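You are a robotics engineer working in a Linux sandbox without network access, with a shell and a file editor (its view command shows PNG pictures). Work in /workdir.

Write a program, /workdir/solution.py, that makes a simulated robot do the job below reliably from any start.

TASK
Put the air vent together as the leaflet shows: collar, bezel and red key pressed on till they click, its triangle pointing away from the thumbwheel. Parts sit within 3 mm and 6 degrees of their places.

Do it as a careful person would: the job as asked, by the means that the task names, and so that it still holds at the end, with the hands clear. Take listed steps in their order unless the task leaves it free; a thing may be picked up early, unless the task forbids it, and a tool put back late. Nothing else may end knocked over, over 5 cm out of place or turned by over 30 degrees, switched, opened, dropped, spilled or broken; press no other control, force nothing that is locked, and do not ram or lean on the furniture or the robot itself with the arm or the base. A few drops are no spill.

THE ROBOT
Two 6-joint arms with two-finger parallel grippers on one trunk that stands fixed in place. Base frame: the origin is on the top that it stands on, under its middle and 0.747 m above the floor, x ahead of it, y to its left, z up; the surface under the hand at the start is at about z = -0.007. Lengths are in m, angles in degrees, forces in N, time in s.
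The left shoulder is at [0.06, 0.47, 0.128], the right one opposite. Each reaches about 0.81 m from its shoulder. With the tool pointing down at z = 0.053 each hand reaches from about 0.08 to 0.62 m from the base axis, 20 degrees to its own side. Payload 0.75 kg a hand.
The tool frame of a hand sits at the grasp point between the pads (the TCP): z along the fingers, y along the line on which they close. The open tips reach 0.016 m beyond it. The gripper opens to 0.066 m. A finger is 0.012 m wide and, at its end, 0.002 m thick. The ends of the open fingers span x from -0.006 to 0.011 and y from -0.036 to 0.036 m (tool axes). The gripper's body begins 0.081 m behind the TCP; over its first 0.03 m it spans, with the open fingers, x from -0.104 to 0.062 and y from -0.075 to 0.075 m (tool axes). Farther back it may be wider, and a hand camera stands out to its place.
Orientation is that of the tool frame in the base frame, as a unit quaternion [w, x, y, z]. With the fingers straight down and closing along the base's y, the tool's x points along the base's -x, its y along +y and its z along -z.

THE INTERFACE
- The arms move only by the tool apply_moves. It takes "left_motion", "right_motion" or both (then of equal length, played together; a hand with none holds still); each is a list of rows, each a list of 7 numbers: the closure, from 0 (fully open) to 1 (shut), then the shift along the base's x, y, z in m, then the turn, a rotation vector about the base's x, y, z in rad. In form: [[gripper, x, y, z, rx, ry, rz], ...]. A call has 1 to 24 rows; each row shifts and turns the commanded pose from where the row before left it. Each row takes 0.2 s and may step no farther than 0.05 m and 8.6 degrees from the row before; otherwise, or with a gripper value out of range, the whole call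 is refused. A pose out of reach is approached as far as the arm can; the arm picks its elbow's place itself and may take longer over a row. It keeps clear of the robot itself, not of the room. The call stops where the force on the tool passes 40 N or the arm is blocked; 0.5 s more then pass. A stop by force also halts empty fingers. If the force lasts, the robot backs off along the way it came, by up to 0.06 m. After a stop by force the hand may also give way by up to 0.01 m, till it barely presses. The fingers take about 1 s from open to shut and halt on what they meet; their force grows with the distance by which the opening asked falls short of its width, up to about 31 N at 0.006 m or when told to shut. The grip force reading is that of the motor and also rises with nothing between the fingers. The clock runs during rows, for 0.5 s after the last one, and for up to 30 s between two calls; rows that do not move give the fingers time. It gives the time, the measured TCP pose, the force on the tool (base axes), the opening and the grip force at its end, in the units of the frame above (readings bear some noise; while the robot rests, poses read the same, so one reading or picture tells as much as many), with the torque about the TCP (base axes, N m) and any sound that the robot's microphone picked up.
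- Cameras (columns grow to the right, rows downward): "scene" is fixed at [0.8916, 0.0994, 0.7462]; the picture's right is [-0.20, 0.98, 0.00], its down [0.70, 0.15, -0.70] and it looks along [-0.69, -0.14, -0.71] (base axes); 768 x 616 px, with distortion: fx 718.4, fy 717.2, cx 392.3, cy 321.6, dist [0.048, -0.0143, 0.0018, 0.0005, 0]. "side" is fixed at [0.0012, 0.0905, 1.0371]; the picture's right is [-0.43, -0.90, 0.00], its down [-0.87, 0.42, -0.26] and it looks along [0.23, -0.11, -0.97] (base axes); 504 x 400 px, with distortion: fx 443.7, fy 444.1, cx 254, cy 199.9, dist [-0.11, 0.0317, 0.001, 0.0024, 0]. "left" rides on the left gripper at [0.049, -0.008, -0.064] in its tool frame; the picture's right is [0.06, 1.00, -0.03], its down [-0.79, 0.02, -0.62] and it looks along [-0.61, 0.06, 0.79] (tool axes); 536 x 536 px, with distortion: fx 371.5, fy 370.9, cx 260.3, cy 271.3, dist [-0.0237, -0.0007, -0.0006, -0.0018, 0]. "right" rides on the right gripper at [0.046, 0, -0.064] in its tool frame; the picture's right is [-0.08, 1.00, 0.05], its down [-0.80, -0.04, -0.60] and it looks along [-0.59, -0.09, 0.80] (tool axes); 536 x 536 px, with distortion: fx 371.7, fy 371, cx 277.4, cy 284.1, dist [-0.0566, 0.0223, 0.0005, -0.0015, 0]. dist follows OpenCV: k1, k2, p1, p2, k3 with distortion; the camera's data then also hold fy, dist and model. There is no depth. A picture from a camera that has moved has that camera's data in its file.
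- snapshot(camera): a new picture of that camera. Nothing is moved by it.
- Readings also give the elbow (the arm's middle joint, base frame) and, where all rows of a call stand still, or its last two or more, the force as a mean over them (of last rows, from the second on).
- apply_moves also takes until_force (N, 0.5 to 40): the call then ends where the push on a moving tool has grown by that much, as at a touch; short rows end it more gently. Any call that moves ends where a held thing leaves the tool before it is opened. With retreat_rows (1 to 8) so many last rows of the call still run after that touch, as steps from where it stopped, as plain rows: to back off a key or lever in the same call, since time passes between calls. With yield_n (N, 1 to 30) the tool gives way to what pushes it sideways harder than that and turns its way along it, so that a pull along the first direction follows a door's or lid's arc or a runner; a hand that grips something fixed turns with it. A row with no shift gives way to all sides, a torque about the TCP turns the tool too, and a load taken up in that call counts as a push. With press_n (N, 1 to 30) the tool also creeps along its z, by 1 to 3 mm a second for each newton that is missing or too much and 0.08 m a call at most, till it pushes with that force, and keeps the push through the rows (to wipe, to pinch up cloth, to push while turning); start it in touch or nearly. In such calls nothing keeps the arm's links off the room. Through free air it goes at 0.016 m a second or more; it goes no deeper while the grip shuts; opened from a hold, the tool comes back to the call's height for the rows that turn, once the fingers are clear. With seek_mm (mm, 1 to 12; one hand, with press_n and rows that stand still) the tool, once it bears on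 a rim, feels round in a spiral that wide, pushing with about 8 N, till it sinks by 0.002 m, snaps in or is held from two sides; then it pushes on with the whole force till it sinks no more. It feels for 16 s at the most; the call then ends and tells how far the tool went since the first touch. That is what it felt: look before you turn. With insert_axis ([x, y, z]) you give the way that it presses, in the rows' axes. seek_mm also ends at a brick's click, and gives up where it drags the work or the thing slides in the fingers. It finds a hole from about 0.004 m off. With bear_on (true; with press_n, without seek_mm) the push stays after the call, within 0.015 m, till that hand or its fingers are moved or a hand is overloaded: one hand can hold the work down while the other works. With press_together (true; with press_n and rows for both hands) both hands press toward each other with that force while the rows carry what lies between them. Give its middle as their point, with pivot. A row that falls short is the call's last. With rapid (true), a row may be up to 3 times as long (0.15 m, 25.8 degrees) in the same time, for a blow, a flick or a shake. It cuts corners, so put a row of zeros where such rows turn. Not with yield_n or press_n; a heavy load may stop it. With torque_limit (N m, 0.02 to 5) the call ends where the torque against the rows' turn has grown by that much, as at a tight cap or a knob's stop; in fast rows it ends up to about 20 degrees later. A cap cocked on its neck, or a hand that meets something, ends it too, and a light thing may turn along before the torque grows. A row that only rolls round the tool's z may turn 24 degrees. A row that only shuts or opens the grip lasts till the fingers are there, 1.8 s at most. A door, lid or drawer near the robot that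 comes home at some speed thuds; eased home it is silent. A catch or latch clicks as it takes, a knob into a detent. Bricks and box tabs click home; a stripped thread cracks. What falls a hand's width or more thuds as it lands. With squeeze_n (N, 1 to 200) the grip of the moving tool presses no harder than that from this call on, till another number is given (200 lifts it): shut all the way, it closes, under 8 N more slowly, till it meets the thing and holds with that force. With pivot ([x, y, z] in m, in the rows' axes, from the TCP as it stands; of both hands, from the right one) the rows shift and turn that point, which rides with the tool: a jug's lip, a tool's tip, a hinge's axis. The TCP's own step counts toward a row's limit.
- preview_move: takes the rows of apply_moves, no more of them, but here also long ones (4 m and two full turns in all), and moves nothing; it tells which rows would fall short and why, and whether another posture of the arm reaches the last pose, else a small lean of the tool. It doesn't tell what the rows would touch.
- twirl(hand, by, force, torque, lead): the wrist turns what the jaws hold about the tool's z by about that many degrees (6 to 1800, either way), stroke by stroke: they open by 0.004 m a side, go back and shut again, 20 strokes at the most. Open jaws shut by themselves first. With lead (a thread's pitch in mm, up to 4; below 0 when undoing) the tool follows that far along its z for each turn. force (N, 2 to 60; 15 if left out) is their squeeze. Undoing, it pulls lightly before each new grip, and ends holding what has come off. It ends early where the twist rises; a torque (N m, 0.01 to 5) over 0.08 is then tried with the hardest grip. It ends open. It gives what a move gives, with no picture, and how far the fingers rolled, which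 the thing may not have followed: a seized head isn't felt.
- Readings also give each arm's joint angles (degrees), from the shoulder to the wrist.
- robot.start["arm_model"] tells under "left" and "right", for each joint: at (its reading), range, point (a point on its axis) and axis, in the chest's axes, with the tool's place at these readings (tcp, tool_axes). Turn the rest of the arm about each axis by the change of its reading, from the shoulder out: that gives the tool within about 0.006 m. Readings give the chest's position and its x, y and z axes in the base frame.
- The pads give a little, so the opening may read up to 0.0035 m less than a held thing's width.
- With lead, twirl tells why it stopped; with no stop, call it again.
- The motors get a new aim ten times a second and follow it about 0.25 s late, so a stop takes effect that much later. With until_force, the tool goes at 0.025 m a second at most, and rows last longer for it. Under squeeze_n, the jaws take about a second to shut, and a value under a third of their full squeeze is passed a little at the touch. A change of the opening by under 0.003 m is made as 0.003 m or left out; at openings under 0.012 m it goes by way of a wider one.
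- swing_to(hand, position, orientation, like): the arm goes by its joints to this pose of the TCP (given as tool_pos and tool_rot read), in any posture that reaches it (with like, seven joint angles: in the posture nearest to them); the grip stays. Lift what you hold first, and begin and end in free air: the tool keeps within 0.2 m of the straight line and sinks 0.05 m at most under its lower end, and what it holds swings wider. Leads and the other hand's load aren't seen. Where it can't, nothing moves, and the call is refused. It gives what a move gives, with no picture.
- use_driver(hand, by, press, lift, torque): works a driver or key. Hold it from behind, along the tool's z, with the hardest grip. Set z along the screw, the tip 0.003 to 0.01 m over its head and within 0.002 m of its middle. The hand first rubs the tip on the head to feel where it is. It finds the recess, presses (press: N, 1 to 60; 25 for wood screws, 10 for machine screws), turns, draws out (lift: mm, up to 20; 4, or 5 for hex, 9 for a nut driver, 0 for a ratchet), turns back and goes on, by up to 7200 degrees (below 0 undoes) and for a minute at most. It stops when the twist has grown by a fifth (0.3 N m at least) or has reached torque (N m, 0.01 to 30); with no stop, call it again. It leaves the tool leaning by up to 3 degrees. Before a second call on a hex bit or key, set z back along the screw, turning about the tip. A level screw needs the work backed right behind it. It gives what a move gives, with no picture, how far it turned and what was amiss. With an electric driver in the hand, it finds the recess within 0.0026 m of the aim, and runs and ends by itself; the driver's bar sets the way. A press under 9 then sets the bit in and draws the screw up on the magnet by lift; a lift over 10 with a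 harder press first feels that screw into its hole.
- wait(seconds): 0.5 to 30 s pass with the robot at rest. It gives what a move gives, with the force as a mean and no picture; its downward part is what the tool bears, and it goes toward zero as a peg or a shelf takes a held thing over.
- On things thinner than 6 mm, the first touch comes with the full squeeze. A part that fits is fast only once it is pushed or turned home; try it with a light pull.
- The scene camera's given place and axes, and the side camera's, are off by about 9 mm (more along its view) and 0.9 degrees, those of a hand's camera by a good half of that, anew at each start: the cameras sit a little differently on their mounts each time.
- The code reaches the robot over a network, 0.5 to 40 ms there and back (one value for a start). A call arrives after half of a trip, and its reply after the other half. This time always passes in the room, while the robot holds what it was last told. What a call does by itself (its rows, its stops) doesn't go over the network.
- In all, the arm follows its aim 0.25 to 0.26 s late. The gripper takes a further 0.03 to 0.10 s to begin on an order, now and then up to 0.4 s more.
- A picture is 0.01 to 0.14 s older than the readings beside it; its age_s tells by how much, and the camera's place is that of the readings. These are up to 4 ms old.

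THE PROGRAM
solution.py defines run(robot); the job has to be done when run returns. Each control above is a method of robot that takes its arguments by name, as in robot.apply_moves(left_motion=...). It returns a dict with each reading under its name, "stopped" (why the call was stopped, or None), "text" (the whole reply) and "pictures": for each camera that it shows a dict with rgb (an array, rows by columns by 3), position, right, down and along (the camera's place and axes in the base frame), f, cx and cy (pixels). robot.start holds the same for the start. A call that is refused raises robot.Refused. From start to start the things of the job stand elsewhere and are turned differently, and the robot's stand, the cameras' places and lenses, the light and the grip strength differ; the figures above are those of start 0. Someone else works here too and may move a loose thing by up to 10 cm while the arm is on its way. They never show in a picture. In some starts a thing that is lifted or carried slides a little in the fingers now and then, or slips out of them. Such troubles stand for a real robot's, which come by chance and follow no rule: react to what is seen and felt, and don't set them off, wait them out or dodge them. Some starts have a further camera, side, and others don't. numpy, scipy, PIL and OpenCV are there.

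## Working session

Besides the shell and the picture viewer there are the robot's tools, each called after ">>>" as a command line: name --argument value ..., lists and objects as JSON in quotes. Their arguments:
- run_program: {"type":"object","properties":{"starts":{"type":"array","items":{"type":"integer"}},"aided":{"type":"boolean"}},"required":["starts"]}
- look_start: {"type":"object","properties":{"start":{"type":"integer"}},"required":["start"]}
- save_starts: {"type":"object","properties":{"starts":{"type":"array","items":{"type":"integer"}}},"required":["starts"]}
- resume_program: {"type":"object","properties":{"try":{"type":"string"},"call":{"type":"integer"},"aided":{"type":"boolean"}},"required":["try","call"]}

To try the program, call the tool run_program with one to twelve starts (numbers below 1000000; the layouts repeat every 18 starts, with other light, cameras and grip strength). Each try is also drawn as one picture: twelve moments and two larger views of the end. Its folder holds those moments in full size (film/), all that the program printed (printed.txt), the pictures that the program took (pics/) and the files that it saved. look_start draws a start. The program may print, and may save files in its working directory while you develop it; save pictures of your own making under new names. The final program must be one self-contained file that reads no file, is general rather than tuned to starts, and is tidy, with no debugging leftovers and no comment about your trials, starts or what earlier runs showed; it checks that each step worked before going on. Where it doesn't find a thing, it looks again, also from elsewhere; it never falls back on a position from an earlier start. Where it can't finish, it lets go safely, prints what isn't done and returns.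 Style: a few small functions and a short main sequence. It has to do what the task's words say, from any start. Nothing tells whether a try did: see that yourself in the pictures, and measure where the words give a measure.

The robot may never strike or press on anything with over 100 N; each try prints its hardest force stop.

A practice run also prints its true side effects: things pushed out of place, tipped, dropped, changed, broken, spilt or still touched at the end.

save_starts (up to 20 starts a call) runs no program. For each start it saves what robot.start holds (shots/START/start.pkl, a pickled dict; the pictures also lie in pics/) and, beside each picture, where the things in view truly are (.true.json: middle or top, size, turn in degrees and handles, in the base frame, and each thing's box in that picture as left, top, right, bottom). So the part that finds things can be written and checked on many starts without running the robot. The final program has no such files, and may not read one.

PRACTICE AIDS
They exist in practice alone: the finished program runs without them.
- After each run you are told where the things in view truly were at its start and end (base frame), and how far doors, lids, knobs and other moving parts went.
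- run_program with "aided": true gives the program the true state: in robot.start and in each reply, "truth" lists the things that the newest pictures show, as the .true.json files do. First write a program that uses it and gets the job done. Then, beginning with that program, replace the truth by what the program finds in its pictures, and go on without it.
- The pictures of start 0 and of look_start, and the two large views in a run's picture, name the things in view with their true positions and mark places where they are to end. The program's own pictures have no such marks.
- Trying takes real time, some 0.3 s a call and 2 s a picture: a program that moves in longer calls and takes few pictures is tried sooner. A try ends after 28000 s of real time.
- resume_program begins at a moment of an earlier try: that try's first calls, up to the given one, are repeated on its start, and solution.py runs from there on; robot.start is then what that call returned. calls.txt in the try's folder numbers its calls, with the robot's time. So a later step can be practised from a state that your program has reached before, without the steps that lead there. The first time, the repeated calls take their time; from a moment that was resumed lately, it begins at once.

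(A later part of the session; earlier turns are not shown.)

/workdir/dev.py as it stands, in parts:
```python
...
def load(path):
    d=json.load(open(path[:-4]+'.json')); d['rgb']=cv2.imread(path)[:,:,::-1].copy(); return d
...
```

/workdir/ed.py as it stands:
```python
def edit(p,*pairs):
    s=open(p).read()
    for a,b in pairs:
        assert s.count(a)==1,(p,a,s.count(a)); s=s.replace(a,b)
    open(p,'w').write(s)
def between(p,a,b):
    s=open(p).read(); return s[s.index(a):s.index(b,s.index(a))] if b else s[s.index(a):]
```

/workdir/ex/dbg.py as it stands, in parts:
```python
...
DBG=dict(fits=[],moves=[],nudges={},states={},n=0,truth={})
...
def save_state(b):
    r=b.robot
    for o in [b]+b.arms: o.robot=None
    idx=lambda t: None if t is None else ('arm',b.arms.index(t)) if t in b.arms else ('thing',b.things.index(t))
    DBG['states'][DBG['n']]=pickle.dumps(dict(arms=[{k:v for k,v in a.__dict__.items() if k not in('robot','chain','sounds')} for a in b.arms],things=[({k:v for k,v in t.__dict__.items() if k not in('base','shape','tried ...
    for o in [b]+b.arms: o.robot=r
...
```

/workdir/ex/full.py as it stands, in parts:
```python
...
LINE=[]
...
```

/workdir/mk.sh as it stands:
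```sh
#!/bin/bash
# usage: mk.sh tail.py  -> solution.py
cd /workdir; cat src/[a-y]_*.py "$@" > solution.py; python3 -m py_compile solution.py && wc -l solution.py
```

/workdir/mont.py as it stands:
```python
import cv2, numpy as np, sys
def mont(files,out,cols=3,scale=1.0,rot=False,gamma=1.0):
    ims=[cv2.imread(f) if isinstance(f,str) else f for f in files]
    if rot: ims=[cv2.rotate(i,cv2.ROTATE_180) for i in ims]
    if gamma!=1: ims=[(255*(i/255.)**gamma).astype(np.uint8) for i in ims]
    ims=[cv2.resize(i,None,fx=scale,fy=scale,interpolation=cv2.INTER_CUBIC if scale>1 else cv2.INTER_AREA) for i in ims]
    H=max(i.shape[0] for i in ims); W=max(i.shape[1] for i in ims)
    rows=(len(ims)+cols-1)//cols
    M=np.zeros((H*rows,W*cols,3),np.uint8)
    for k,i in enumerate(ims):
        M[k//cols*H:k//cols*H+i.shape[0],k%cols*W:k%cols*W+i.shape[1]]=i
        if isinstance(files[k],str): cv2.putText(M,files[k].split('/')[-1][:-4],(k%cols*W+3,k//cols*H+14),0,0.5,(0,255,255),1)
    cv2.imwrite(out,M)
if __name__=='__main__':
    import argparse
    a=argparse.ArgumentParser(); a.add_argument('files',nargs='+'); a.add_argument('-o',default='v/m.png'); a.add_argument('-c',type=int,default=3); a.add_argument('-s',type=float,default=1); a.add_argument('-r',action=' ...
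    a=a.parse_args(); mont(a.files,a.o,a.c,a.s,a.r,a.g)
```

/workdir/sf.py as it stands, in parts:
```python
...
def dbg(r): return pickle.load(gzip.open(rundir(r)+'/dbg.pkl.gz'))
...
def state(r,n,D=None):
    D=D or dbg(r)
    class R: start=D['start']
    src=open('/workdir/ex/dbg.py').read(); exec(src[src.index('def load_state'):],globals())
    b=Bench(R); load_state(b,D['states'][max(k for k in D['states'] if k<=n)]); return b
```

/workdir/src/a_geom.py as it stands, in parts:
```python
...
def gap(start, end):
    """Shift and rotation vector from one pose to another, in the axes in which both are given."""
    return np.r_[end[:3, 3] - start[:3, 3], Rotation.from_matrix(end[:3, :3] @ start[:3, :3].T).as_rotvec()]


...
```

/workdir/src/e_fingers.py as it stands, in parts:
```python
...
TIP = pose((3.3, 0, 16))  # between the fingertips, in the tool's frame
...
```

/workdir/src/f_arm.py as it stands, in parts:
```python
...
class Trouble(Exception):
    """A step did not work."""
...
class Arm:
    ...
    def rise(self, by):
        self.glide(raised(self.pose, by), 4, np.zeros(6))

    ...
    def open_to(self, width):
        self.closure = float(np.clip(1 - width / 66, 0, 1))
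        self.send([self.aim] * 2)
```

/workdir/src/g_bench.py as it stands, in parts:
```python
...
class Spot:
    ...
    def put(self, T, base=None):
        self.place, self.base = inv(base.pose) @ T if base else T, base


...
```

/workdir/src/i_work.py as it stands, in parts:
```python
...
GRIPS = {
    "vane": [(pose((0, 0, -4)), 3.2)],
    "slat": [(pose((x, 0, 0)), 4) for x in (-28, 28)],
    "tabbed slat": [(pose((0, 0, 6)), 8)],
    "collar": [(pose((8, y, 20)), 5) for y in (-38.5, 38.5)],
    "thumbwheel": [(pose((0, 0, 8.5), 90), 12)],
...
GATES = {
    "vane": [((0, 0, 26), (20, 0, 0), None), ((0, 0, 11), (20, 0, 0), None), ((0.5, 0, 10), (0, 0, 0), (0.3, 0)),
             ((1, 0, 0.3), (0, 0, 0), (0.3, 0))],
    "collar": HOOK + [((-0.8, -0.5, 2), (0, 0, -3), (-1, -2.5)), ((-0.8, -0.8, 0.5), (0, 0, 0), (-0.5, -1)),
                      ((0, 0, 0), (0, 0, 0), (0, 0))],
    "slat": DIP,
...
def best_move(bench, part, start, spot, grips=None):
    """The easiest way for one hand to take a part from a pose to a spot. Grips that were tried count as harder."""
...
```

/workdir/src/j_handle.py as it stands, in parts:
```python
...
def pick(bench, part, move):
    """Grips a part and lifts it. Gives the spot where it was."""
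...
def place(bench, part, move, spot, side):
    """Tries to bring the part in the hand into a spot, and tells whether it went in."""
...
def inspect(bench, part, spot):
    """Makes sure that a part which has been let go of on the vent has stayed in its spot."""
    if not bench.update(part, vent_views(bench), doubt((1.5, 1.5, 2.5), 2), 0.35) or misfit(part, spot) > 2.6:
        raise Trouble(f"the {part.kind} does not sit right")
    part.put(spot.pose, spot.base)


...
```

```bash
cd /workdir && cat > t_hook.py <<'E'
from sf import *
kind=sys.argv[1]
f=lambda v:' '.join('%5.1f'%x for x in v)
out=[]
for d in sorted(glob.glob('runs/0[123]*')):
    r=os.path.basename(d)
    if int(r[:3])<int(sys.argv[2]) or int(r[:3])==32 or not os.path.exists(d+'/dbg.pkl.gz'): continue
    try: D=dbg(r)
    except Exception: continue
    MF=[m for m in D.get('misfit',[]) if m[2]==kind and m[1]=='place']
    if not MF: continue
    try: b=state(r,MF[0][0],D)
    except Exception as e: print(r,e); continue
    H=inv(b.housing.pose); M={m[0]:m for m in D['moves']}
    for m in MF[:4]:
        n=m[0]; ns=[]
        k=n-4
        while k in D['nudges']: ns.insert(0,k); k-=1
        if not ns: continue
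        side='left' if 'left_motion' in M[ns[0]][2] else 'right'
        q=M[ns[-1]][3][side+'_joint angles']
        E=np.array([gap(H@D['nudges'][k][1]@TIP,H@D['nudges'][k][2]@TIP)*[1,1,1,57,57,57] for k in ns])
        T=H@D['nudges'][ns[-1]][2]@TIP
        print(r[1:3],r[-3:],side[0],'s%.2f'%b.scale,'el%3.0f wr%3.0f'%(q[3],q[5]),'y%3.0f'%T[1,3],'zx%5.2f xx%5.2f'%(T[0,2],T[0,0]),'n%d'%len(ns),'mis %4.1f'%m[3],'|',f(m[4]),'| mid',f(E[6:12].mean(0)))
E
python3 t_hook.py bezel 19
```

```text
19 315 r s1.00 el 91 wr 69 y-39 zx-0.01 xx 1.00 n16 mis  2.0 |   0.2   1.1   0.5   0.8   0.5   0.2 | mid  -0.9   0.8   1.8   0.7   0.2   0.2
19 316 r s0.92 el 86 wr 70 y 36 zx 0.00 xx 1.00 n26 mis  1.6 |   0.2  -0.8   1.4  -0.3   0.1  -0.2 | mid  -1.7  -2.4   1.2  -1.7   1.0  -0.9
19 317 r s1.07 el 66 wr 78 y 42 zx-0.00 xx-1.00 n23 mis  2.7 |   0.4  -0.6   1.8  -0.5   0.3  -0.2 | mid   0.2  -1.5   2.4  -1.7   0.9  -0.4
19 318 r s0.92 el 83 wr 73 y-36 zx 0.00 xx 1.00 n17 mis  3.4 |   0.2   0.2   1.5   0.3   1.1  -0.1 | mid  -0.8   0.7   0.8   0.7  -0.0   0.2
19 319 r s1.06 el 71 wr 78 y 42 zx 0.00 xx 1.00 n18 mis  1.4 |   1.4  -0.8   1.1  -0.3  -0.0  -0.1 | mid  -0.1  -0.4   0.6  -1.0   0.6  -0.3
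19 320 r s0.94 el 65 wr 82 y 36 zx 0.00 xx 1.00 n21 mis  1.2 |   0.2  -0.3   1.2  -0.1  -0.0   0.1 | mid  -1.5  -2.3   1.9  -1.7   1.1  -0.7
20 324 r s1.01 el 72 wr 80 y-40 zx-0.00 xx 1.00 n22 mis  1.7 |   0.4   0.1   0.9   0.2   0.4   0.4 | mid  -1.1   1.0   1.2   0.9   0.1   0.3
22 327 r s1.06 el 56 wr 83 y 44 zx-0.01 xx 1.00 n23 mis  1.5 |  -0.2   1.1   1.0   0.5   0.1   0.2 | mid  -0.3  -0.2  -0.1  -1.1   0.8  -0.5
22 328 r s0.93 el 88 wr 70 y 37 zx-0.01 xx 1.00 n17 mis  1.6 |  -0.4  -0.4   1.0  -0.5   0.1  -0.0 | mid  -0.3  -0.8   0.6  -1.7   1.0  -1.0
22 330 r s0.99 el 90 wr 70 y-39 zx 0.00 xx 1.00 n14 mis 11.7 |  -0.6   1.1   5.7   4.3   1.9  -0.8 | mid   0.0   1.1   1.6   0.9  -0.2   0.4
22 330 r s0.99 el 86 wr 75 y-39 zx 0.04 xx 1.00 n12 mis 10.1 |  -0.8   0.9   4.9   4.0   1.5  -0.2 | mid  -0.2   0.3   0.5   0.9  -0.3   0.2
22 330 r s0.99 el 84 wr 79 y-40 zx 0.06 xx 1.00 n26 mis  5.7 |  -0.4  -0.2   2.8   0.9  -1.4  -0.0 | mid  -1.1  -0.5   1.5  -1.0   0.7  -0.6
22 330 r s0.99 el 84 wr 78 y-39 zx 0.04 xx 1.00 n21 mis  9.5 |  -0.2   0.4   4.9   3.8   1.2   0.0 | mid  -0.7   0.9   2.0   0.8   0.1   0.3
22 331 r s0.98 el 72 wr 78 y-39 zx-0.00 xx-1.00 n21 mis  9.9 |   2.3  -0.6   4.8   2.9   1.9  -0.1 | mid  -0.7   0.8   2.2   0.6  -0.1   0.2
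22 331 r s0.98 el 67 wr 83 y-31 zx 0.03 xx-1.00 n35 mis  7.5 |   2.7   7.6   6.5   0.7   0.3  -0.4 | mid  -0.6   2.0   1.1   0.6   0.2   0.0
22 331 r s0.98 el 67 wr 83 y-40 zx 0.04 xx-1.00 n26 mis  6.5 |   0.7  -0.6   4.1   0.6  -1.3   0.0 | mid  -0.8  -0.5  -0.4  -0.6   0.5  -0.2
22 331 r s0.98 el 68 wr 82 y-39 zx 0.02 xx-1.00 n27 mis  1.5 |   1.1   0.5   0.6  -0.6  -0.2   0.0 | mid  -1.3   1.4   2.1   0.7   0.3   0.0
25 325 r s1.02 el 78 wr 77 y 39 zx 0.01 xx 1.00 n21 mis  2.3 |  -0.1  -0.4   1.7  -0.7  -0.1  -0.0 | mid   0.2  -1.2   1.0  -1.8   0.9  -0.7
25 329 r s0.99 el 80 wr 74 y 39 zx-0.00 xx 1.00 n26 mis  3.6 |   0.6  -1.1   2.5  -1.0  -0.3  -0.1 | mid  -1.8  -2.1   1.5  -1.8   1.1  -0.8
25 330 r s0.99 el 90 wr 70 y-33 zx-0.01 xx 1.00 n30 mis  6.6 |   1.5   6.9   5.5   1.4   0.1  -0.5 | mid  -3.0   5.6   2.2   1.3   0.9   0.3
25 330 r s0.99 el 91 wr 70 y-39 zx-0.01 xx 1.00 n23 mis  8.0 |   1.3   0.8   3.3   1.2   2.4   0.0 | mid  -0.8   1.1   1.2   0.8   0.2   0.5
25 330 r s0.99 el 88 wr 73 y-40 zx 0.01 xx 1.00 n26 mis  3.7 |   0.2  -0.6   2.9   0.6  -0.2  -0.1 | mid  -1.3  -1.1   0.6  -1.5   1.0  -0.6
25 332 r s1.03 el 84 wr 72 y-42 zx 0.01 xx 1.00 n22 mis  2.5 |   0.5  -0.7   1.3   0.3   0.6   0.1 | mid  -0.7   0.4   1.1   0.6   0.0   0.2
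25 333 r s1.00 el 90 wr 69 y-40 zx 0.00 xx 1.00 n18 mis  5.6 |  -0.1   0.3   2.2   0.9   1.8   0.5 | mid  -1.1   0.7   1.3   0.7   0.1   0.4
25 333 r s1.00 el 88 wr 72 y-39 zx 0.03 xx 1.00 n16 mis  8.9 |   1.1   1.0   2.7   1.2   3.4   0.1 | mid  -1.3   1.0   1.4   0.7   0.3   0.4
25 333 r s1.00 el 85 wr 76 y-41 zx 0.07 xx 1.00 n27 mis  2.7 |  -0.1  -0.8   2.1   0.1  -0.3  -0.0 | mid  -2.1  -2.3   1.3  -1.4   0.9  -0.5
25 341 r s0.98 el 89 wr 70 y 38 zx-0.01 xx 1.00 n23 mis  2.3 |   0.8  -0.8   1.7  -0.6  -0.1  -0.1 | mid  -1.4  -0.8   0.7  -1.2   1.1  -0.9
27 334 r s0.92 el 86 wr 70 y 36 zx-0.00 xx 1.00 n26 mis  3.9 |   0.1  -0.9   2.2  -0.8   0.7  -0.2 | mid  -2.1  -1.5   1.0  -1.6   1.2  -1.0
27 342 r s1.01 el 58 wr 85 y 40 zx-0.00 xx 1.00 n29 mis  2.9 |   0.3  -1.0   1.6  -1.1   0.4  -0.2 | mid  -0.3  -1.2  -0.0  -1.0   0.4  -0.2
27 344 r s1.02 el 83 wr 73 y 40 zx-0.00 xx 1.00 n20 mis  1.9 |   1.0  -0.8   1.4  -0.1   0.3  -0.1 | mid  -1.5  -1.5   1.6  -1.7   1.1  -0.9
27 345 r s1.07 el 72 wr 78 y-42 zx 0.01 xx 1.00 n21 mis  1.1 |   0.1   0.5  -0.4   0.5   0.7  -0.0 | mid  -2.1   1.6   2.5   0.8   0.5   0.1
27 395 r s0.98 el 98 wr 68 y-39 zx 0.01 xx 1.00 n12 mis  2.1 |   0.2   0.1   0.8  -0.2   0.7   0.0 | mid  -0.4   0.4   0.5   0.8  -0.4   0.5
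31 335 r s1.07 el 66 wr 79 y 43 zx-0.01 xx-1.00 n17 mis  1.7 |   0.2   0.3   0.9  -0.4   0.3   0.3 | mid  -0.1  -0.8   0.7  -1.7   1.3  -0.7
31 336 r s0.92 el 72 wr 76 y 37 zx 0.01 xx 1.00 n23 mis  1.8 |   0.3  -0.1   1.3  -0.6  -0.0   0.1 | mid  -1.4  -1.9   1.2  -1.6   1.2  -0.7
31 337 r s1.06 el 70 wr 79 y 40 zx 0.01 xx 1.00 n18 mis  1.8 |   1.0  -1.1   1.1  -0.6   0.2   0.1 | mid  -0.9  -1.6   1.6  -1.9   1.2  -0.8
31 338 r s0.94 el 65 wr 81 y 37 zx-0.01 xx 1.00 n19 mis  3.3 |   0.3  -0.8   1.8  -1.1   0.5  -0.2 | mid  -0.6  -1.0   0.9  -2.1   1.3  -0.8
31 339 r s1.04 el 99 wr 68 y-39 zx 0.01 xx 1.00 n15 mis  3.0 |   0.0   0.4   1.5  -0.1   1.0   0.1 | mid  -0.5   1.4   1.0   0.9  -0.2   0.3
31 340 r s0.99 el 70 wr 76 y 39 zx-0.00 xx-1.00 n26 mis  2.1 |   0.6  -0.7   1.3  -0.7   0.2  -0.3 | mid  -1.9  -3.0   1.8  -1.6   1.2  -0.6
31 343 r s1.02 el 74 wr 81 y 39 zx 0.03 xx 1.00 n18 mis  1.8 |   1.1  -0.2   0.9  -0.5   0.3  -0.2 | mid  -0.8  -0.9   2.1  -1.8   1.2  -0.9
35 399 r s1.07 el 74 wr 76 y-42 zx-0.01 xx 1.00 n18 mis  2.5 |   0.6  -0.0   1.2   0.3   0.7  -0.2 | mid  -0.8   0.9   1.6   0.7   0.1   0.2
35 417 r s1.07 el 73 wr 77 y-42 zx 0.00 xx 1.00 n20 mis  7.1 |  -0.2   0.3   2.7   1.4   2.1  -0.1 | mid  -0.5   1.1   2.5   0.8  -0.0   0.2
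35 417 r s1.07 el 70 wr 81 y-37 zx 0.03 xx 1.00 n24 mis 10.1 |   2.9   6.4   7.7   1.8   0.7  -1.3 | mid  -1.3   5.0   3.3   1.3   0.4   0.0
35 417 r s1.07 el 69 wr 81 y-43 zx 0.04 xx 1.00 n25 mis  2.5 |   0.2  -0.8   2.0   0.0   0.3  -0.1 | mid  -1.3  -1.4   0.3  -1.0   0.6  -0.6
```

```bash
cd /workdir && python3 t_hook.py collar 19
```

```text
19 315 l s1.00 el 65 wr 79 y-39 zx-0.00 xx-1.00 n23 mis  1.7 |   0.1  -0.9   1.5  -0.2  -0.0   0.2 | mid  -0.6  -1.2  -1.4  -0.8   0.4   0.4
19 316 l s0.92 el 75 wr 64 y-38 zx 0.21 xx-0.98 n25 mis  4.9 |   0.6  -1.4   3.2   1.9  -0.2  -0.5 | mid  -1.6  -0.9   0.1  -0.9   0.4   0.3
19 316 l s0.92 el 75 wr 64 y-35 zx 0.22 xx-0.98 n22 mis  7.1 |   1.6   1.0   6.8   0.2  -0.1   0.3 | mid  -1.3  -1.0   0.7  -0.9   0.2   0.1
19 316 l s0.92 el 76 wr 62 y-35 zx 0.23 xx-0.97 n19 mis  1.1 |   0.2   0.6   1.1   0.0   0.0   0.1 | mid  -0.5   1.2   2.0   1.0   0.2  -0.1
19 317 l s1.07 el 63 wr 80 y-42 zx 0.00 xx-1.00 n20 mis  0.8 |   0.8  -0.6   0.6   0.1  -0.1   0.1 | mid  -1.4  -1.0  -0.0  -1.0   0.3   0.5
19 318 l s0.92 el 72 wr 63 y-36 zx 0.21 xx-0.98 n29 mis  1.2 |   1.0  -0.2   0.6   0.1  -0.3  -0.1 | mid   0.7   0.1   2.1  -0.1  -0.3  -0.0
19 319 l s1.06 el 85 wr 58 y-42 zx 0.20 xx-0.98 n19 mis  1.8 |   0.4  -0.6   1.4  -0.0   0.2  -0.0 | mid  -0.5  -0.9  -0.1  -0.9   0.1   0.3
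19 320 l s0.94 el 71 wr 77 y-37 zx 0.01 xx-1.00 n25 mis  1.9 |   0.6  -0.4   1.4   0.2   0.2   0.3 | mid  -0.8  -1.4  -0.5  -0.6   0.1   0.3
20 321 r s1.04 el100 wr 64 y-41 zx-0.01 xx 1.00 n16 mis  1.6 |  -0.7  -0.5   1.4  -0.1   0.1  -0.1 | mid  -0.8  -0.8   0.8  -1.4   1.0  -0.7
20 322 l s0.99 el 66 wr 65 y-38 zx 0.21 xx-0.98 n15 mis  1.5 |   0.9  -0.0   1.2   0.3  -0.1  -0.2 | mid  -0.4  -1.0   0.5  -1.3  -0.2   0.4
20 323 r s0.98 el 98 wr 65 y-38 zx-0.01 xx 1.00 n21 mis  2.5 |   0.3  -0.5   1.5   0.4  -0.5  -0.2 | mid  -1.1  -0.7   0.3  -1.1   0.6  -0.6
20 324 l s1.01 el 65 wr 79 y-42 zx 0.00 xx-1.00 n31 mis  9.8 |   2.5  -2.7   5.0   3.0   1.7  -0.1 | mid  -0.1  -0.4  -0.0   0.1   0.0   0.0
20 324 l s1.01 el 67 wr 76 y-37 zx 0.05 xx-1.00 n24 mis  8.9 |   2.5   2.2   8.2   0.8   0.1   0.6 | mid  -1.6  -1.6  -1.0  -0.6   0.3   0.1
20 324 l s1.01 el 70 wr 74 y-39 zx 0.05 xx-1.00 n25 mis  1.8 |  -0.5  -0.3   1.2   0.5   0.2   0.1 | mid   0.0   0.3   2.3   1.2   0.5  -0.6
20 325 l s1.02 el 76 wr 72 y 39 zx 0.00 xx-1.00 n28 mis  1.8 |   0.5  -0.7   1.5  -0.4   0.0  -0.0 | mid   0.0  -0.6   0.7  -0.3   0.1   0.2
22 325 l s1.02 el 75 wr 73 y 39 zx-0.03 xx-1.00 n25 mis  7.5 |   3.7  -0.4   6.9  -0.2   0.3   0.3 | mid  -2.1  -3.5  -0.7  -1.1   0.7   0.9
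22 325 l s1.02 el 78 wr 71 y 40 zx-0.02 xx-1.00 n20 mis  8.1 |  -0.7  -0.4   4.0  -0.3   2.5  -0.1 | mid  -1.3  -0.5   0.6  -0.6   0.3   0.0
22 325 l s1.02 el 83 wr 65 y 43 zx 0.04 xx-1.00 n23 mis  9.0 |   9.7   2.8   5.4  -1.3   1.7  -0.2 | mid  -1.3   1.5  -0.2   0.6   0.5  -0.6
22 325 l s1.02 el 89 wr 61 y 42 zx 0.08 xx-1.00 n17 mis  8.9 |   1.4   0.6   5.2  -2.8   1.1  -0.0 | mid   0.2   0.0   2.8  -0.8  -0.2   0.1
22 327 l s1.06 el 72 wr 76 y-42 zx 0.00 xx-1.00 n20 mis  1.7 |   0.8  -0.7   0.6  -0.6  -0.4  -0.1 | mid  -1.3  -0.7  -0.3  -1.1   0.3   0.6
22 328 l s0.93 el 78 wr 61 y-36 zx 0.22 xx-0.98 n26 mis  3.7 |   1.1   0.1   2.3   0.1  -0.8   0.0 | mid  -0.1  -0.3  -0.6  -0.1   0.1  -0.0
22 330 l s0.99 el 75 wr 48 y-39 zx 0.40 xx-0.91 n25 mis  1.6 |  -0.2  -0.8   1.5  -0.1  -0.0   0.1 | mid  -0.3  -0.5  -1.1  -0.3   0.1  -0.0
22 331 l s0.98 el 81 wr 70 y-39 zx-0.00 xx-1.00 n18 mis  2.3 |  -0.6  -0.8   1.7  -0.0  -0.4  -0.1 | mid  -0.7  -1.1  -0.3  -1.1   0.2   0.4
25 325 l s1.02 el 76 wr 72 y 39 zx 0.00 xx-1.00 n20 mis  1.8 |   0.6  -0.3   1.4  -0.1   0.2  -0.2 | mid  -1.2  -1.8   1.0  -1.0   0.3   0.2
25 329 l s0.99 el 74 wr 62 y-38 zx 0.21 xx-0.98 n18 mis  1.8 |  -0.6  -0.3   1.4  -0.2  -0.2   0.0 | mid  -0.6  -0.8   0.7  -0.9  -0.0   0.3
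25 330 l s0.99 el 75 wr 48 y-39 zx 0.41 xx-0.91 n23 mis  1.9 |   0.5  -0.3   1.7   0.0  -0.1   0.1 | mid  -0.6  -1.1  -0.7  -0.5   0.1  -0.2
25 332 l s1.03 el 79 wr 60 y-41 zx 0.22 xx-0.98 n20 mis  3.4 |   0.8  -1.0   1.8   0.0  -1.0  -0.3 | mid  -1.1  -1.5  -0.8  -1.1   0.0   0.4
25 333 l s1.00 el 66 wr 78 y-39 zx 0.00 xx-1.00 n20 mis  4.0 |  -0.1  -0.2   2.6   0.5  -0.7  -0.2 | mid  -1.1  -1.4  -1.1  -1.0   0.3   0.3
25 333 l s1.00 el 65 wr 78 y-39 zx-0.01 xx-1.00 n23 mis  1.7 |  -0.2  -0.8   1.4  -0.2   0.1  -0.1 | mid  -0.8  -1.3  -0.8  -1.0   0.3   0.3
25 341 l s0.98 el 71 wr 51 y-38 zx 0.42 xx-0.91 n22 mis  3.1 |   0.2  -0.3   1.9   0.5  -0.5  -0.1 | mid  -1.1  -1.1  -1.4  -0.5   0.3  -0.0
27 334 l s0.92 el 75 wr 64 y-36 zx 0.21 xx-0.98 n17 mis  3.0 |   0.8  -0.3   1.8   0.2  -0.7  -0.1 | mid  -1.3  -1.4   0.0  -1.2   0.2   0.5
27 342 l s1.01 el 65 wr 78 y-39 zx-0.00 xx-1.00 n21 mis  1.3 |   0.4  -0.0   1.1  -0.0  -0.1   0.1 | mid  -0.5  -1.5  -0.4  -0.7   0.1   0.1
27 344 l s1.02 el 68 wr 65 y-40 zx 0.21 xx-0.98 n22 mis  3.0 |   0.3  -0.5   2.0   0.3  -0.5   0.1 | mid   0.2  -0.3   0.7  -0.0  -0.0  -0.0
27 345 l s1.07 el 63 wr 80 y 41 zx-0.00 xx-1.00 n22 mis  1.3 |   0.6  -0.2   1.2  -0.0  -0.1  -0.2 | mid  -0.9  -1.7  -1.1  -0.5   0.2  -0.2
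27 395 l s0.98 el 70 wr 52 y-38 zx 0.40 xx-0.91 n23 mis  1.9 |   0.2  -0.0   1.2   0.3  -0.3   0.2 | mid   0.2  -0.0   1.2   0.1  -0.1   0.1
31 335 l s1.07 el 63 wr 79 y-42 zx 0.00 xx-1.00 n23 mis  3.0 |   1.0  -0.2   1.6   0.2  -0.8  -0.0 | mid  -1.3  -0.8  -2.4  -0.6   0.4   0.2
31 336 l s0.92 el 72 wr 63 y-36 zx 0.20 xx-0.98 n13 mis  1.2 |   0.5  -0.6   0.8  -0.2  -0.2  -0.1 | mid  -0.1  -0.1   1.2  -1.3  -0.4   0.2
31 337 l s1.06 el 85 wr 58 y-41 zx 0.21 xx-0.98 n22 mis  0.8 |   0.8  -0.6   0.1   0.1   0.0   0.3 | mid   0.3  -0.5   1.5  -0.3  -0.0   0.1
31 338 l s0.94 el 70 wr 78 y-37 zx-0.00 xx-1.00 n23 mis  1.8 |   0.1  -0.5   1.3   0.2  -0.3   0.0 | mid  -1.2  -1.0  -1.2  -0.7   0.3   0.4
31 339 l s1.04 el 62 wr 68 y-39 zx 0.20 xx-0.98 n20 mis  3.5 |   0.7   0.0   2.9   0.1  -0.3  -0.0 | mid  -1.3  -1.4  -2.0  -1.0   0.5   0.2
31 340 l s0.99 el 66 wr 65 y-38 zx 0.21 xx-0.98 n13 mis  2.9 |   0.0  -0.4   1.8  -0.5  -0.5  -0.4 | mid  -0.2  -0.6   1.6  -1.0  -0.3   0.3
31 343 l s1.02 el 90 wr 54 y 39 zx 0.21 xx-0.98 n16 mis  2.2 |   0.2  -0.8   1.7  -0.4   0.1  -0.0 | mid  -0.3  -1.7   1.4  -1.0   0.0   0.0
35 399 l s1.07 el 71 wr 77 y-42 zx 0.00 xx-1.00 n21 mis  2.5 |   0.5  -0.6   1.8   0.2  -0.4  -0.2 | mid  -1.2  -1.2  -0.1  -1.1   0.2   0.4
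35 417 l s1.07 el 71 wr 76 y-41 zx 0.01 xx-1.00 n20 mis  3.2 |   0.7   0.1   2.7   0.1  -0.2  -0.3 | mid  -1.4  -1.2  -1.4  -0.9   0.4   0.4
```

```bash
cd /workdir && cat res.py; ls ex; for r in 035_start417 025_start330 025_start333 022_start331 022_start330; do grep -H bezel runs/$r/printed.txt; done
```

```text
# res.py RUN N [steps]: builds a debug solution that goes on from the saved state at call N
from sf import *
import base64,zlib
D=dbg(sys.argv[1]); N=int(sys.argv[2]); assert N in D['states'],sorted(D['states']); K=int(sys.argv[3]) if sys.argv[3:] else 99
open('ex/_res.py','w').write(f'''
import base64,zlib
DBG['n']={N}
def take_stock(bench): load_state(bench,zlib.decompress(base64.b64decode({base64.b64encode(zlib.compress(D['states'][N]))!r})))
_r2=run
def run(robot):
    robot.start['pictures']={{k:dict(v,rgb=np.zeros((20,20,3),np.uint8)) for k,v in { {k:{a:np.array(b).tolist() for a,b in v.items() if a!='rgb'} for k,v in D['start']['pictures'].items()} !r}.items()}}
    robot.start.setdefault('arm_model',{D['start']['arm_model']!r})
    _r2(robot)
Bench.loose=lambda s,kind: min((t for t in s.things if t.kind==kind),key=lambda t:t.base is s.housing)
_seats=seats
def seats(bench): return [s for s in _seats(bench) if not any(t.kind==s[0] and apart(t.pose,s[1].pose)[0]<1 for t in bench.things)][:{K}]
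''')
os.system('./mk.sh ex/dbg.py ex/full.py ex/_res.py '+' '.join(sys.argv[4:]))
_res.py
dbg.py
drop.py
drop2.py
e1.py
e2.py
e3.py
full.py
prev.py
reach.py
survey.py
runs/035_start417/printed.txt:bezel 676 R:0.9 p7.1 p10.1 p2.5 i0.8 F10 snap
runs/025_start330/printed.txt:bezel 670 R:0.9 p6.6 p8.0 p3.7 i0.2 F14 snap
runs/025_start333/printed.txt:bezel 696 R:0.9 p5.6 p8.9 p2.7 i0.3 F9 snap
runs/022_start331/printed.txt:bezel 711 R:2.2 p9.9 p7.5 p6.5 p1.5 i1.1 F12 snap
runs/022_start330/printed.txt:bezel 914 R:0.9 p11.7 p10.1 p5.7 p9.5 p1.7 R:1.0 p11.4 p0.6 i0.3 F17 snap
```

```bash
cd /workdir && cat > ex/hook.py <<'E'

END=[((0,-0.5,2),(0,0,-3),(0,-2.5)),((0,-0.8,0.5),(0,0,0),(0,-1)),((0,0,0),(0,0,0),(0,0))]
VAR={'A':GATES['bezel'],
'E':[((2.5,3,20),(0,2.7,-6),None),((2.5,3,8.5),(0,2.7,-6),None),((-1,2.5,8.8),(0,2.7,-6),(-1.5,0)),((-1,2.5,6),(0,1.35,-6),(-2,0)),((-1,2.5,4),(0,0,-6),(-2,0)),((0,-0.5,4),(0,0,-6),(0,-2))]+END,
'B':[((2.5,4,20),(0,2.7,-6),None),((2.5,4,8.5),(0,2.7,-6),None),((-1,0.8,9.4),(-.6,2.7,-7),(-2,-1)),((-1.2,0.8,6.6),(-.6,1.35,-7),(-3,-1)),((-1.2,0.8,4.6),(-.6,0,-7),(-3,-1)),((0,-0.5,4),(0,0,-6),(0,-2))]+END,
}
PLAN='A- E- B- A+ E+ A- E- B- A- E- B- E+ A- E- B-'.split()
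def install(bench,part,seat):
    G=list(GRIPS['bezel'])
    for name in PLAN:
        GATES['bezel']=VAR[name[0]]; GRIPS['bezel']=[G[name[1]=='-']]; part.tried.clear(); bench.sounds.clear(); LINE.clear(); n=DBG['n']; save_state(bench)
        move=best_move(bench,part,part.pose,seat); arm=move.arm
        if not arm: print(name,'no move'); continue
        origin=pick(bench,part,move)
        place(bench,part,move,seat,np.sign(move.tool[1,3])*(-1 if name[2:] else 1))
        print(name,n,arm.side[0],'%.1f'%move.cost,*LINE,DBG['misfit'][-1][4] if LINE else '',*bench.sounds)
        if bench.clicked: break
        arm.rise(20); place(bench,part,move,origin,1); part.put(origin.pose,origin.base); arm.open_to(arm.width+8); arm.rise(20)
    raise Trouble('done')
E
python3 res.py 035_start417 676 1 ex/hook.py
```

```text
1522 solution.py
```

>>> resume_program --try "035_start417" --call 676 --aided true

```text
start 417: the program ran to its end; ended at 1848 s after 1169 calls; force stops 0; side effects: none; picture: runs/036_start417/film.png
truly, at the start (base frame, m): short vane middle [0.044, 0.276, 0.017], turned -124.0 degrees; short vane middle [0.072, 0.257, 0.017], turned -124.0 degrees; short vane middle [0.101, 0.238, 0.017], turned -124.0 degrees; short vane middle [0.129, 0.219, 0.017], turned -124.0 degrees; short vane middle [0.157, 0.2, 0.017], turned -123.0 degrees; long slat middle [0.169, -0.242, 0.017], turned 118.0 degrees; tabbed slat middle [0.197, -0.227, 0.02], turned 118.0 degrees; long slat middle [0.141, -0.257, 0.017], turned 118.0 degrees; long slat middle [0.226, -0.212, 0.017], turned 117.0 degrees; thumbwheel middle [0.355, -0.105, 0.012], turned 81.0 degrees; vent collar middle [0.352, 0.306, 0.013], turned 98.0 degrees;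 vent bezel middle [0.381, -0.303, 0.004], turned -76.0 degrees; hazard key middle [0.44, -0.099, 0.001], turned -14.0 degrees; vent housing middle [0.264, 0.018, 0.022], turned -80.0 degrees; wheel stand middle [0.406, 0.015, 0.009], turned -40.0 degrees; slat stand middle [0.183, -0.235, 0.009], turned -62.0 degrees
truly, at the end (base frame, m): short vane middle [0.25, 0.09, 0.034], turned 11.0 degrees; short vane middle [0.256, 0.063, 0.034], turned 11.0 degrees; short vane middle [0.261, 0.035, 0.034], turned -169.0 degrees; short vane middle [0.267, 0.008, 0.034], turned -169.0 degrees; short vane middle [0.272, -0.019, 0.034], turned -169.0 degrees; long slat middle [0.27, 0.036, 0.067], turned -79.0 degrees; tabbed slat middle [0.252, 0.032, 0.07], turned -79.0 degrees; long slat middle [0.233, 0.029, 0.067], turned -79.0 degrees; long slat middle [0.289, 0.039, 0.067], turned -79.0 degrees; thumbwheel middle [0.264, -0.061, 0.07], turned -79.0 degrees; vent collar middle [0.264, 0.017, 0.055], turned -79.0 degrees; vent bezel middle [0.392, -0.332, 0.004], turned -75.0 degrees; hazard key middle [0.44, -0.099, 0.001], turned -14.0 degrees; slat stand middle [0.182, -0.235, 0.009], turned -63.0 degrees; vane stand middle [0.1, 0.238, 0.009], turned 55.0 degrees; detailing brush middle [0.521, 0.448, 0.004], turned -66.0 degrees
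A- 676 r 0.9 p9.9 [ 1.2  0.8  4.3  3.2  2.1 -0.4]
E- 748 r 0.9 p2.8 [ 0.5  0.1  1.2  0.2  0.9 -0.1]
B- 816 r 0.9 p2.2 [0.4 0.2 0.8 0.7 0.5 0.2]
A+ 894 r 1.0 p3.1 [ 1.4 -0.9  1.8 -0.9  0.4 -0.2]
E+ 972 r 1.0 p1.6 [ 0.2 -0.9  1.2 -0.4  0.1 -0.2]
A- 1053 r 0.9 p2.7 [ 0.4  0.4  0.8  1.1  0.6 -0.1]
E- 1128 r 0.9 p2.9 [ 0.5 -0.1  1.9  0.2  0.6  0.3]
B- 1196 r 0.9 p2.7 [ 0.3 -0.8  1.7  0.2  0.5  0.3]
A- 1275 r 0.9 p2.1 [ 0.6  0.3  0.8  0.6  0.6 -0.2]
E- 1348 r 0.9 p2.7 [ 0.4 -0.2  1.2  0.6  0.7  0.3]
B- 1429 r 1.0 p4.9 [ 0.6 -2.   3.7  0.6  0.5  0.1]
E+ 1516 r 1.0 p2.1 [ 0.3 -0.9  1.6 -0.6  0.1 -0.1]
A- 1601 r 1.0 p2.6 [ 0.4  0.1  0.9  0.7  0.7 -0. ]
E- 1672 r 0.9 p3.4 [ 0.4 -0.5  1.3  0.4  1.1  0.5]
B- 1754 r 0.9 p3.6 [ 0.4 -1.2  2.4  0.5  0.5  0.2]
Stopped: done. Not done: bezel.
1845 1508 s 206 MB
```

```bash
cd /workdir && sed -i "s/^PLAN=.*/PLAN='E- A- B- E+ A+ E- A- E+ E- A- E+ E- A+'.split()/" ex/hook.py && python3 res.py 025_start330 670 1 ex/hook.py
```

```text
1522 solution.py
```

>>> resume_program --try "025_start330" --call 670 --aided true

```text
start 330: the program ran to its end; ended at 1646 s after 946 calls; force stops 0; side effects: none; picture: runs/037_start330/film.png
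truly, at the start (base frame, m): short vane middle [0.315, 0.244, 0.011], turned 178.0 degrees; short vane middle [0.313, 0.212, 0.011], turned 178.0 degrees; short vane middle [0.312, 0.181, 0.011], turned 178.0 degrees; short vane middle [0.311, 0.149, 0.011], turned 178.0 degrees; short vane middle [0.31, 0.117, 0.011], turned 178.0 degrees; long slat middle [0.278, -0.373, 0.011], turned -95.0 degrees; tabbed slat middle [0.189, -0.365, 0.014], turned 85.0 degrees; long slat middle [0.248, -0.37, 0.011], turned 85.0 degrees; long slat middle [0.219, -0.368, 0.011], turned -95.0 degrees; thumbwheel middle [0.444, -0.048, 0.007], turned -70.0 degrees; vent collar middle [0.456, 0.175, 0.008], turned -78.0 degrees; vent bezel middle [0.404, -0.296, 0.0], turned -106.0 degrees; hazard key middle [0.082, 0.121, -0.003], turned -32.0 degrees; vent housing middle [0.3, -0.069, 0.016], turned -92.0 degrees; vane stand middle [0.312, 0.181, 0.004], turned -2.0 degrees; wheel stand middle [0.419, -0.11, 0.004], turned -104.0 degrees
truly, at the end (base frame, m): short vane middle [0.302, -0.001, 0.027], turned 178.0 degrees; short vane middle [0.301, -0.026, 0.027], turned 178.0 degrees; short vane middle [0.3, -0.052, 0.027], turned 178.0 degrees; short vane middle [0.3, -0.078, 0.027], turned 178.0 degrees; long slat middle [0.31, -0.052, 0.058], turned 88.0 degrees; tabbed slat middle [0.292, -0.051, 0.061], turned -92.0 degrees; long slat middle [0.274, -0.051, 0.058], turned 88.0 degrees; long slat middle [0.327, -0.053, 0.058], turned 88.0 degrees; thumbwheel middle [0.283, -0.14, 0.061], turned -92.0 degrees; vent collar middle [0.3, -0.069, 0.047], turned -92.0 degrees; vent bezel middle [0.413, -0.298, 0.0], turned -105.0 degrees; hazard key middle [0.082, 0.121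, -0.003], turned -32.0 degrees; slat stand middle [0.235, -0.368, 0.004], turned -95.0 degrees; vane stand middle [0.312, 0.18, 0.004], turned -2.0 degrees; vent housing middle [0.3, -0.069, 0.016], turned -92.0 degrees; wheel stand middle [0.419, -0.11, 0.004], turned -104.0 degrees
E- 670 r 0.9 p4.5 [ 0.9 -0.5  2.6  0.9 -0.8  0.2]
A- 740 r 1.0 p5.8 [ 0.8 -1.   3.4  1.  -1.   0.2]
B- 817 r 0.9 p2.9 [ 0.7 -0.1  1.9  0.3 -0.5  0.5]
E+ 894 r 0.9 p1.4 [ 0.1 -0.7  0.7 -0.8  0.1 -0.1]
A+ 960 r 0.9 p1.1 [ 1.1 -0.6  0.3 -0.8 -0.1 -0.2]
E- 1029 r 0.9 p2.6 [ 0.5  0.7  1.8  0.1  0.4 -0. ]
A- 1100 r 0.9 p4.7 [ 0.9 -0.8  3.8  0.5 -0.4  0.1]
E+ 1172 r 0.9 p3.3 [-0.  -0.8  2.3 -0.7 -0.4 -0.1]
E- 1241 r 0.9 p1.6 [-0.5  0.4  1.4  0.  -0.1  0.2]
A- 1306 r 0.9 p4.6 [ 0.9 -0.9  3.9  0.6 -0.2  0.3]
E+ 1382 r 0.9 p2.5 [ 0.7 -0.   2.2 -0.4 -0.1 -0.2]
E- 1452 r 0.9 p2.7 [ 0.7  0.1  2.4  0.2 -0.1  0.3]
A+ 1526 r 0.9 p1.6 [-0.4  0.4  0.9 -0.7 -0.1  0.3]
Stopped: done. Not done: bezel.
1616 1226 s 195 MB
```

```bash
cd /workdir && python3 - <<'E'
import cv2,json,numpy as np
from mont import mont
P='runs/034_start417/pics/'
ims=[]
for n in (713,769,810,850,888,897,970,1008,1016,1033,1110,1131,1176,1184,1202,1245):
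    im=cv2.imread(P+f'{n}_scene.png'); J=json.load(open(P+f'{n}_scene.json'))
    p=np.array([J['right'],J['down'],J['along']])@(np.array([.264,.018,.05])-J['position']); c=p[:2]/p[2]*J['f']+[J['cx'],J['cy']]
    r=cv2.resize(cv2.getRectSubPix(im,(190,170),tuple(map(float,c))),None,fx=2.4,fy=2.4,interpolation=cv2.INTER_CUBIC); cv2.putText(r,str(n),(5,20),0,0.7,(0,255,255),2); ims.append(r)
mont(ims,'v/m.png',4,gamma=0.7)
E
```

```text
(no output)
```

View /workdir/v/m.png

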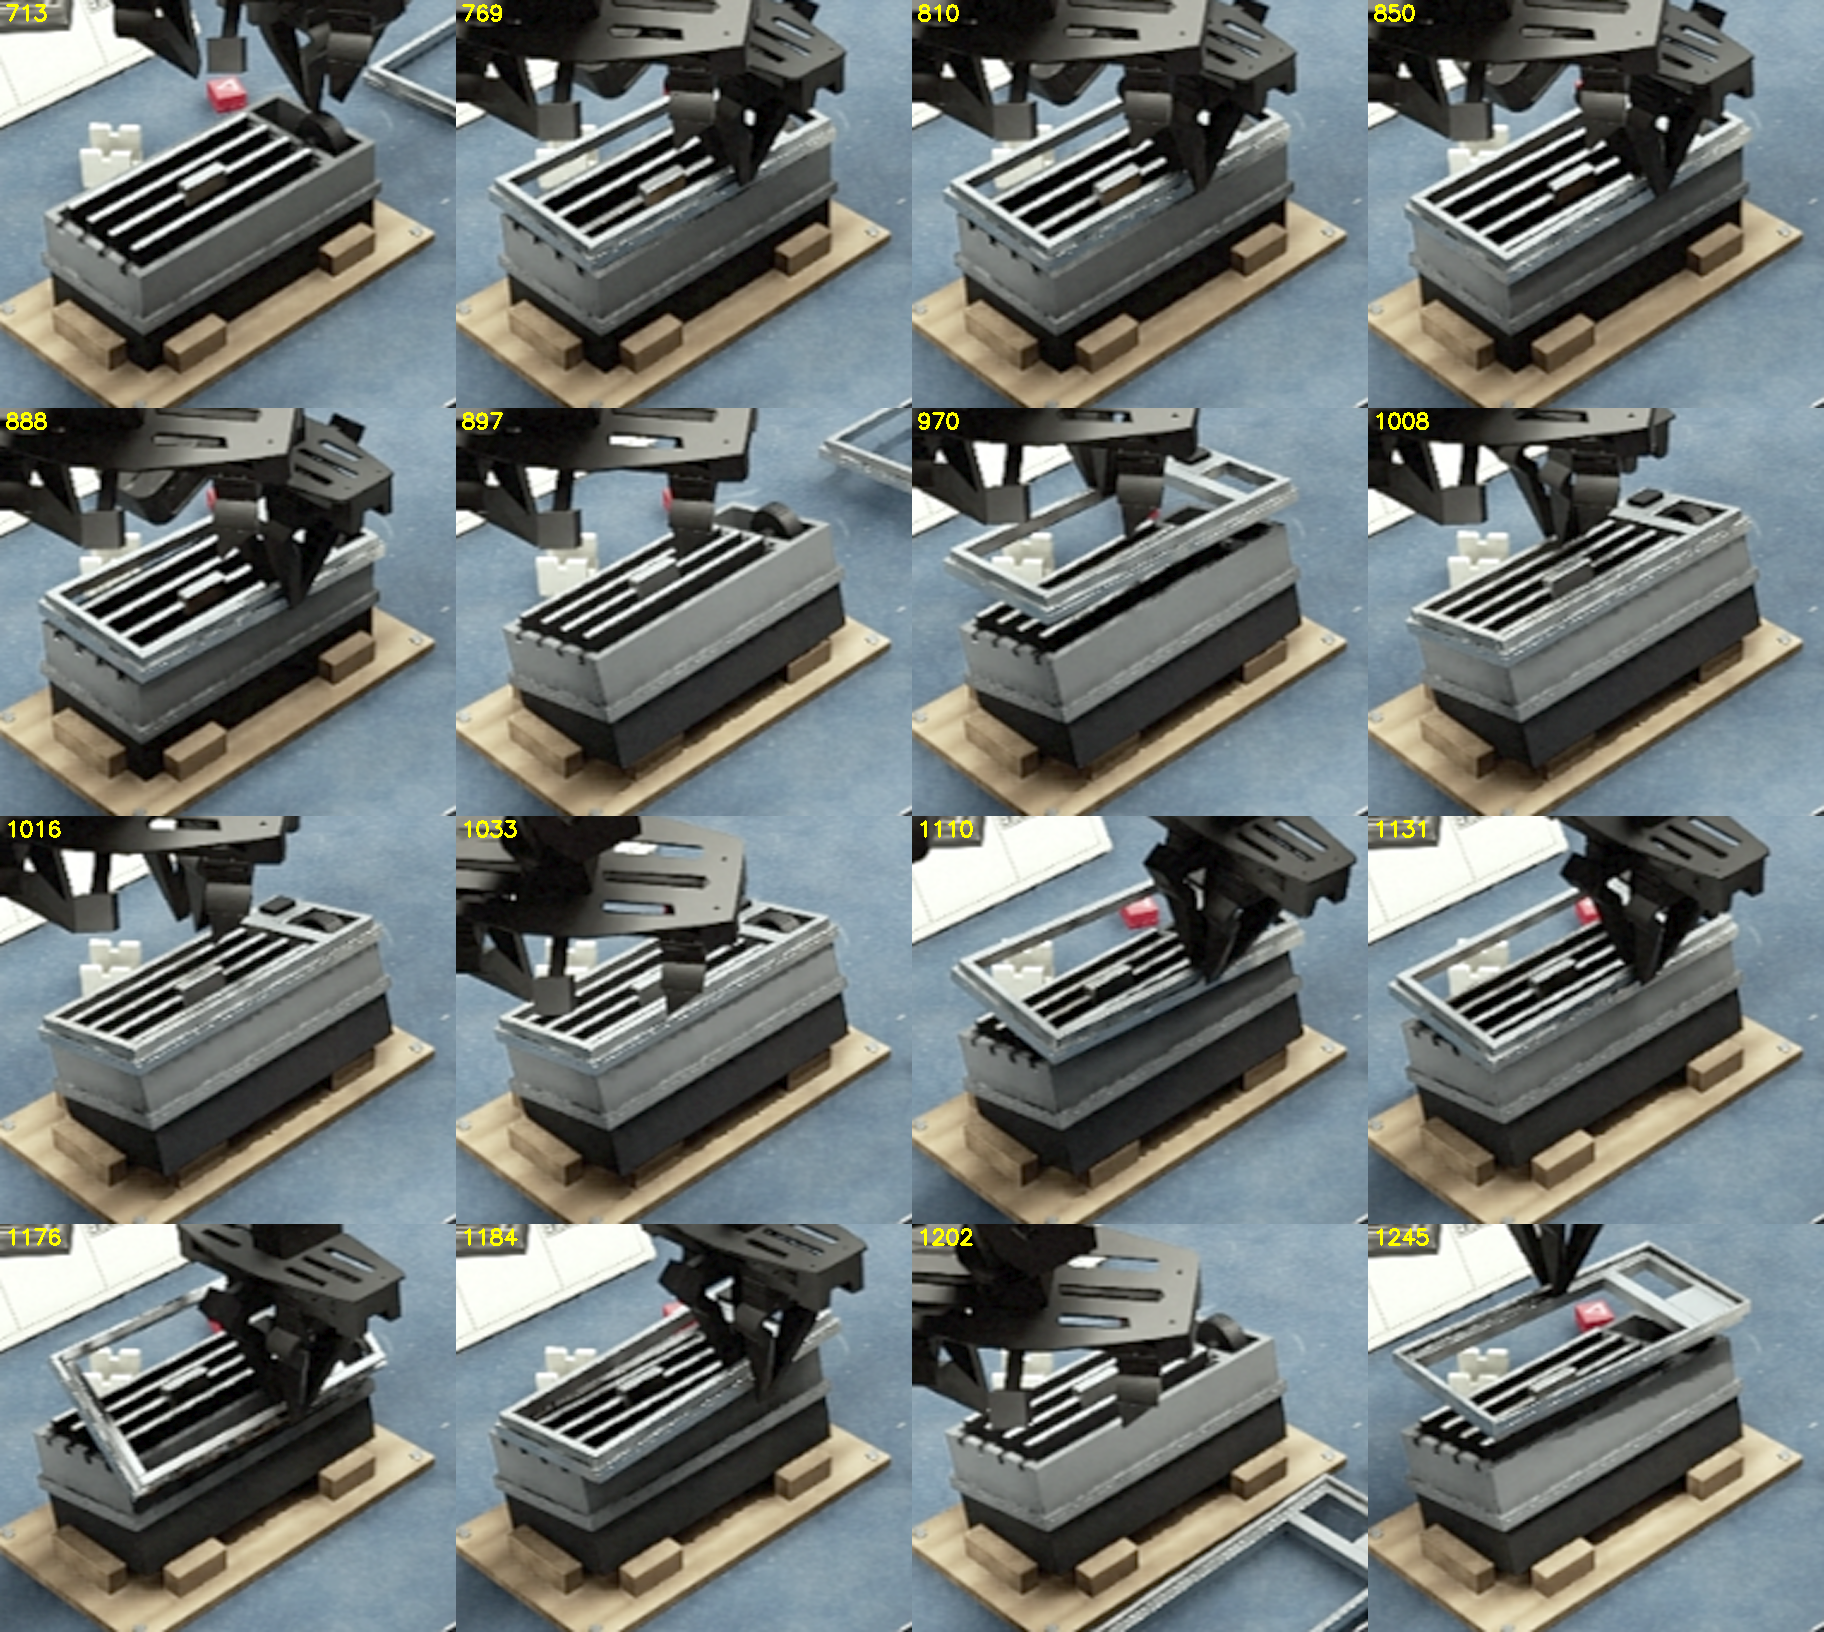

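```bash
cd /workdir && python3 - <<'E'
from ed import edit
edit('ex/hook.py',("""        print(name,n,arm.side[0]""","""        if LINE and 3.6<DBG['misfit'][-1][3]<6.2 and not bench.clicked:
            LINE.append(str(DBG['misfit'][-1][4])); part.put(seat.pose,seat.base); arm.open_to(arm.width+8); arm.rise(20)
            try: inspect(bench,part,seat)
            except Trouble: pass
            pick(bench,part,move)
        print(name,n,arm.side[0]"""))
E
sed -i "s/^PLAN=.*/PLAN='E- A- E+ E- A- E+ E- A- E+ E- E+ A+'.split()/" ex/hook.py && python3 res.py 025_start333 696 1 ex/hook.py
```

```text
1527 solution.py
```

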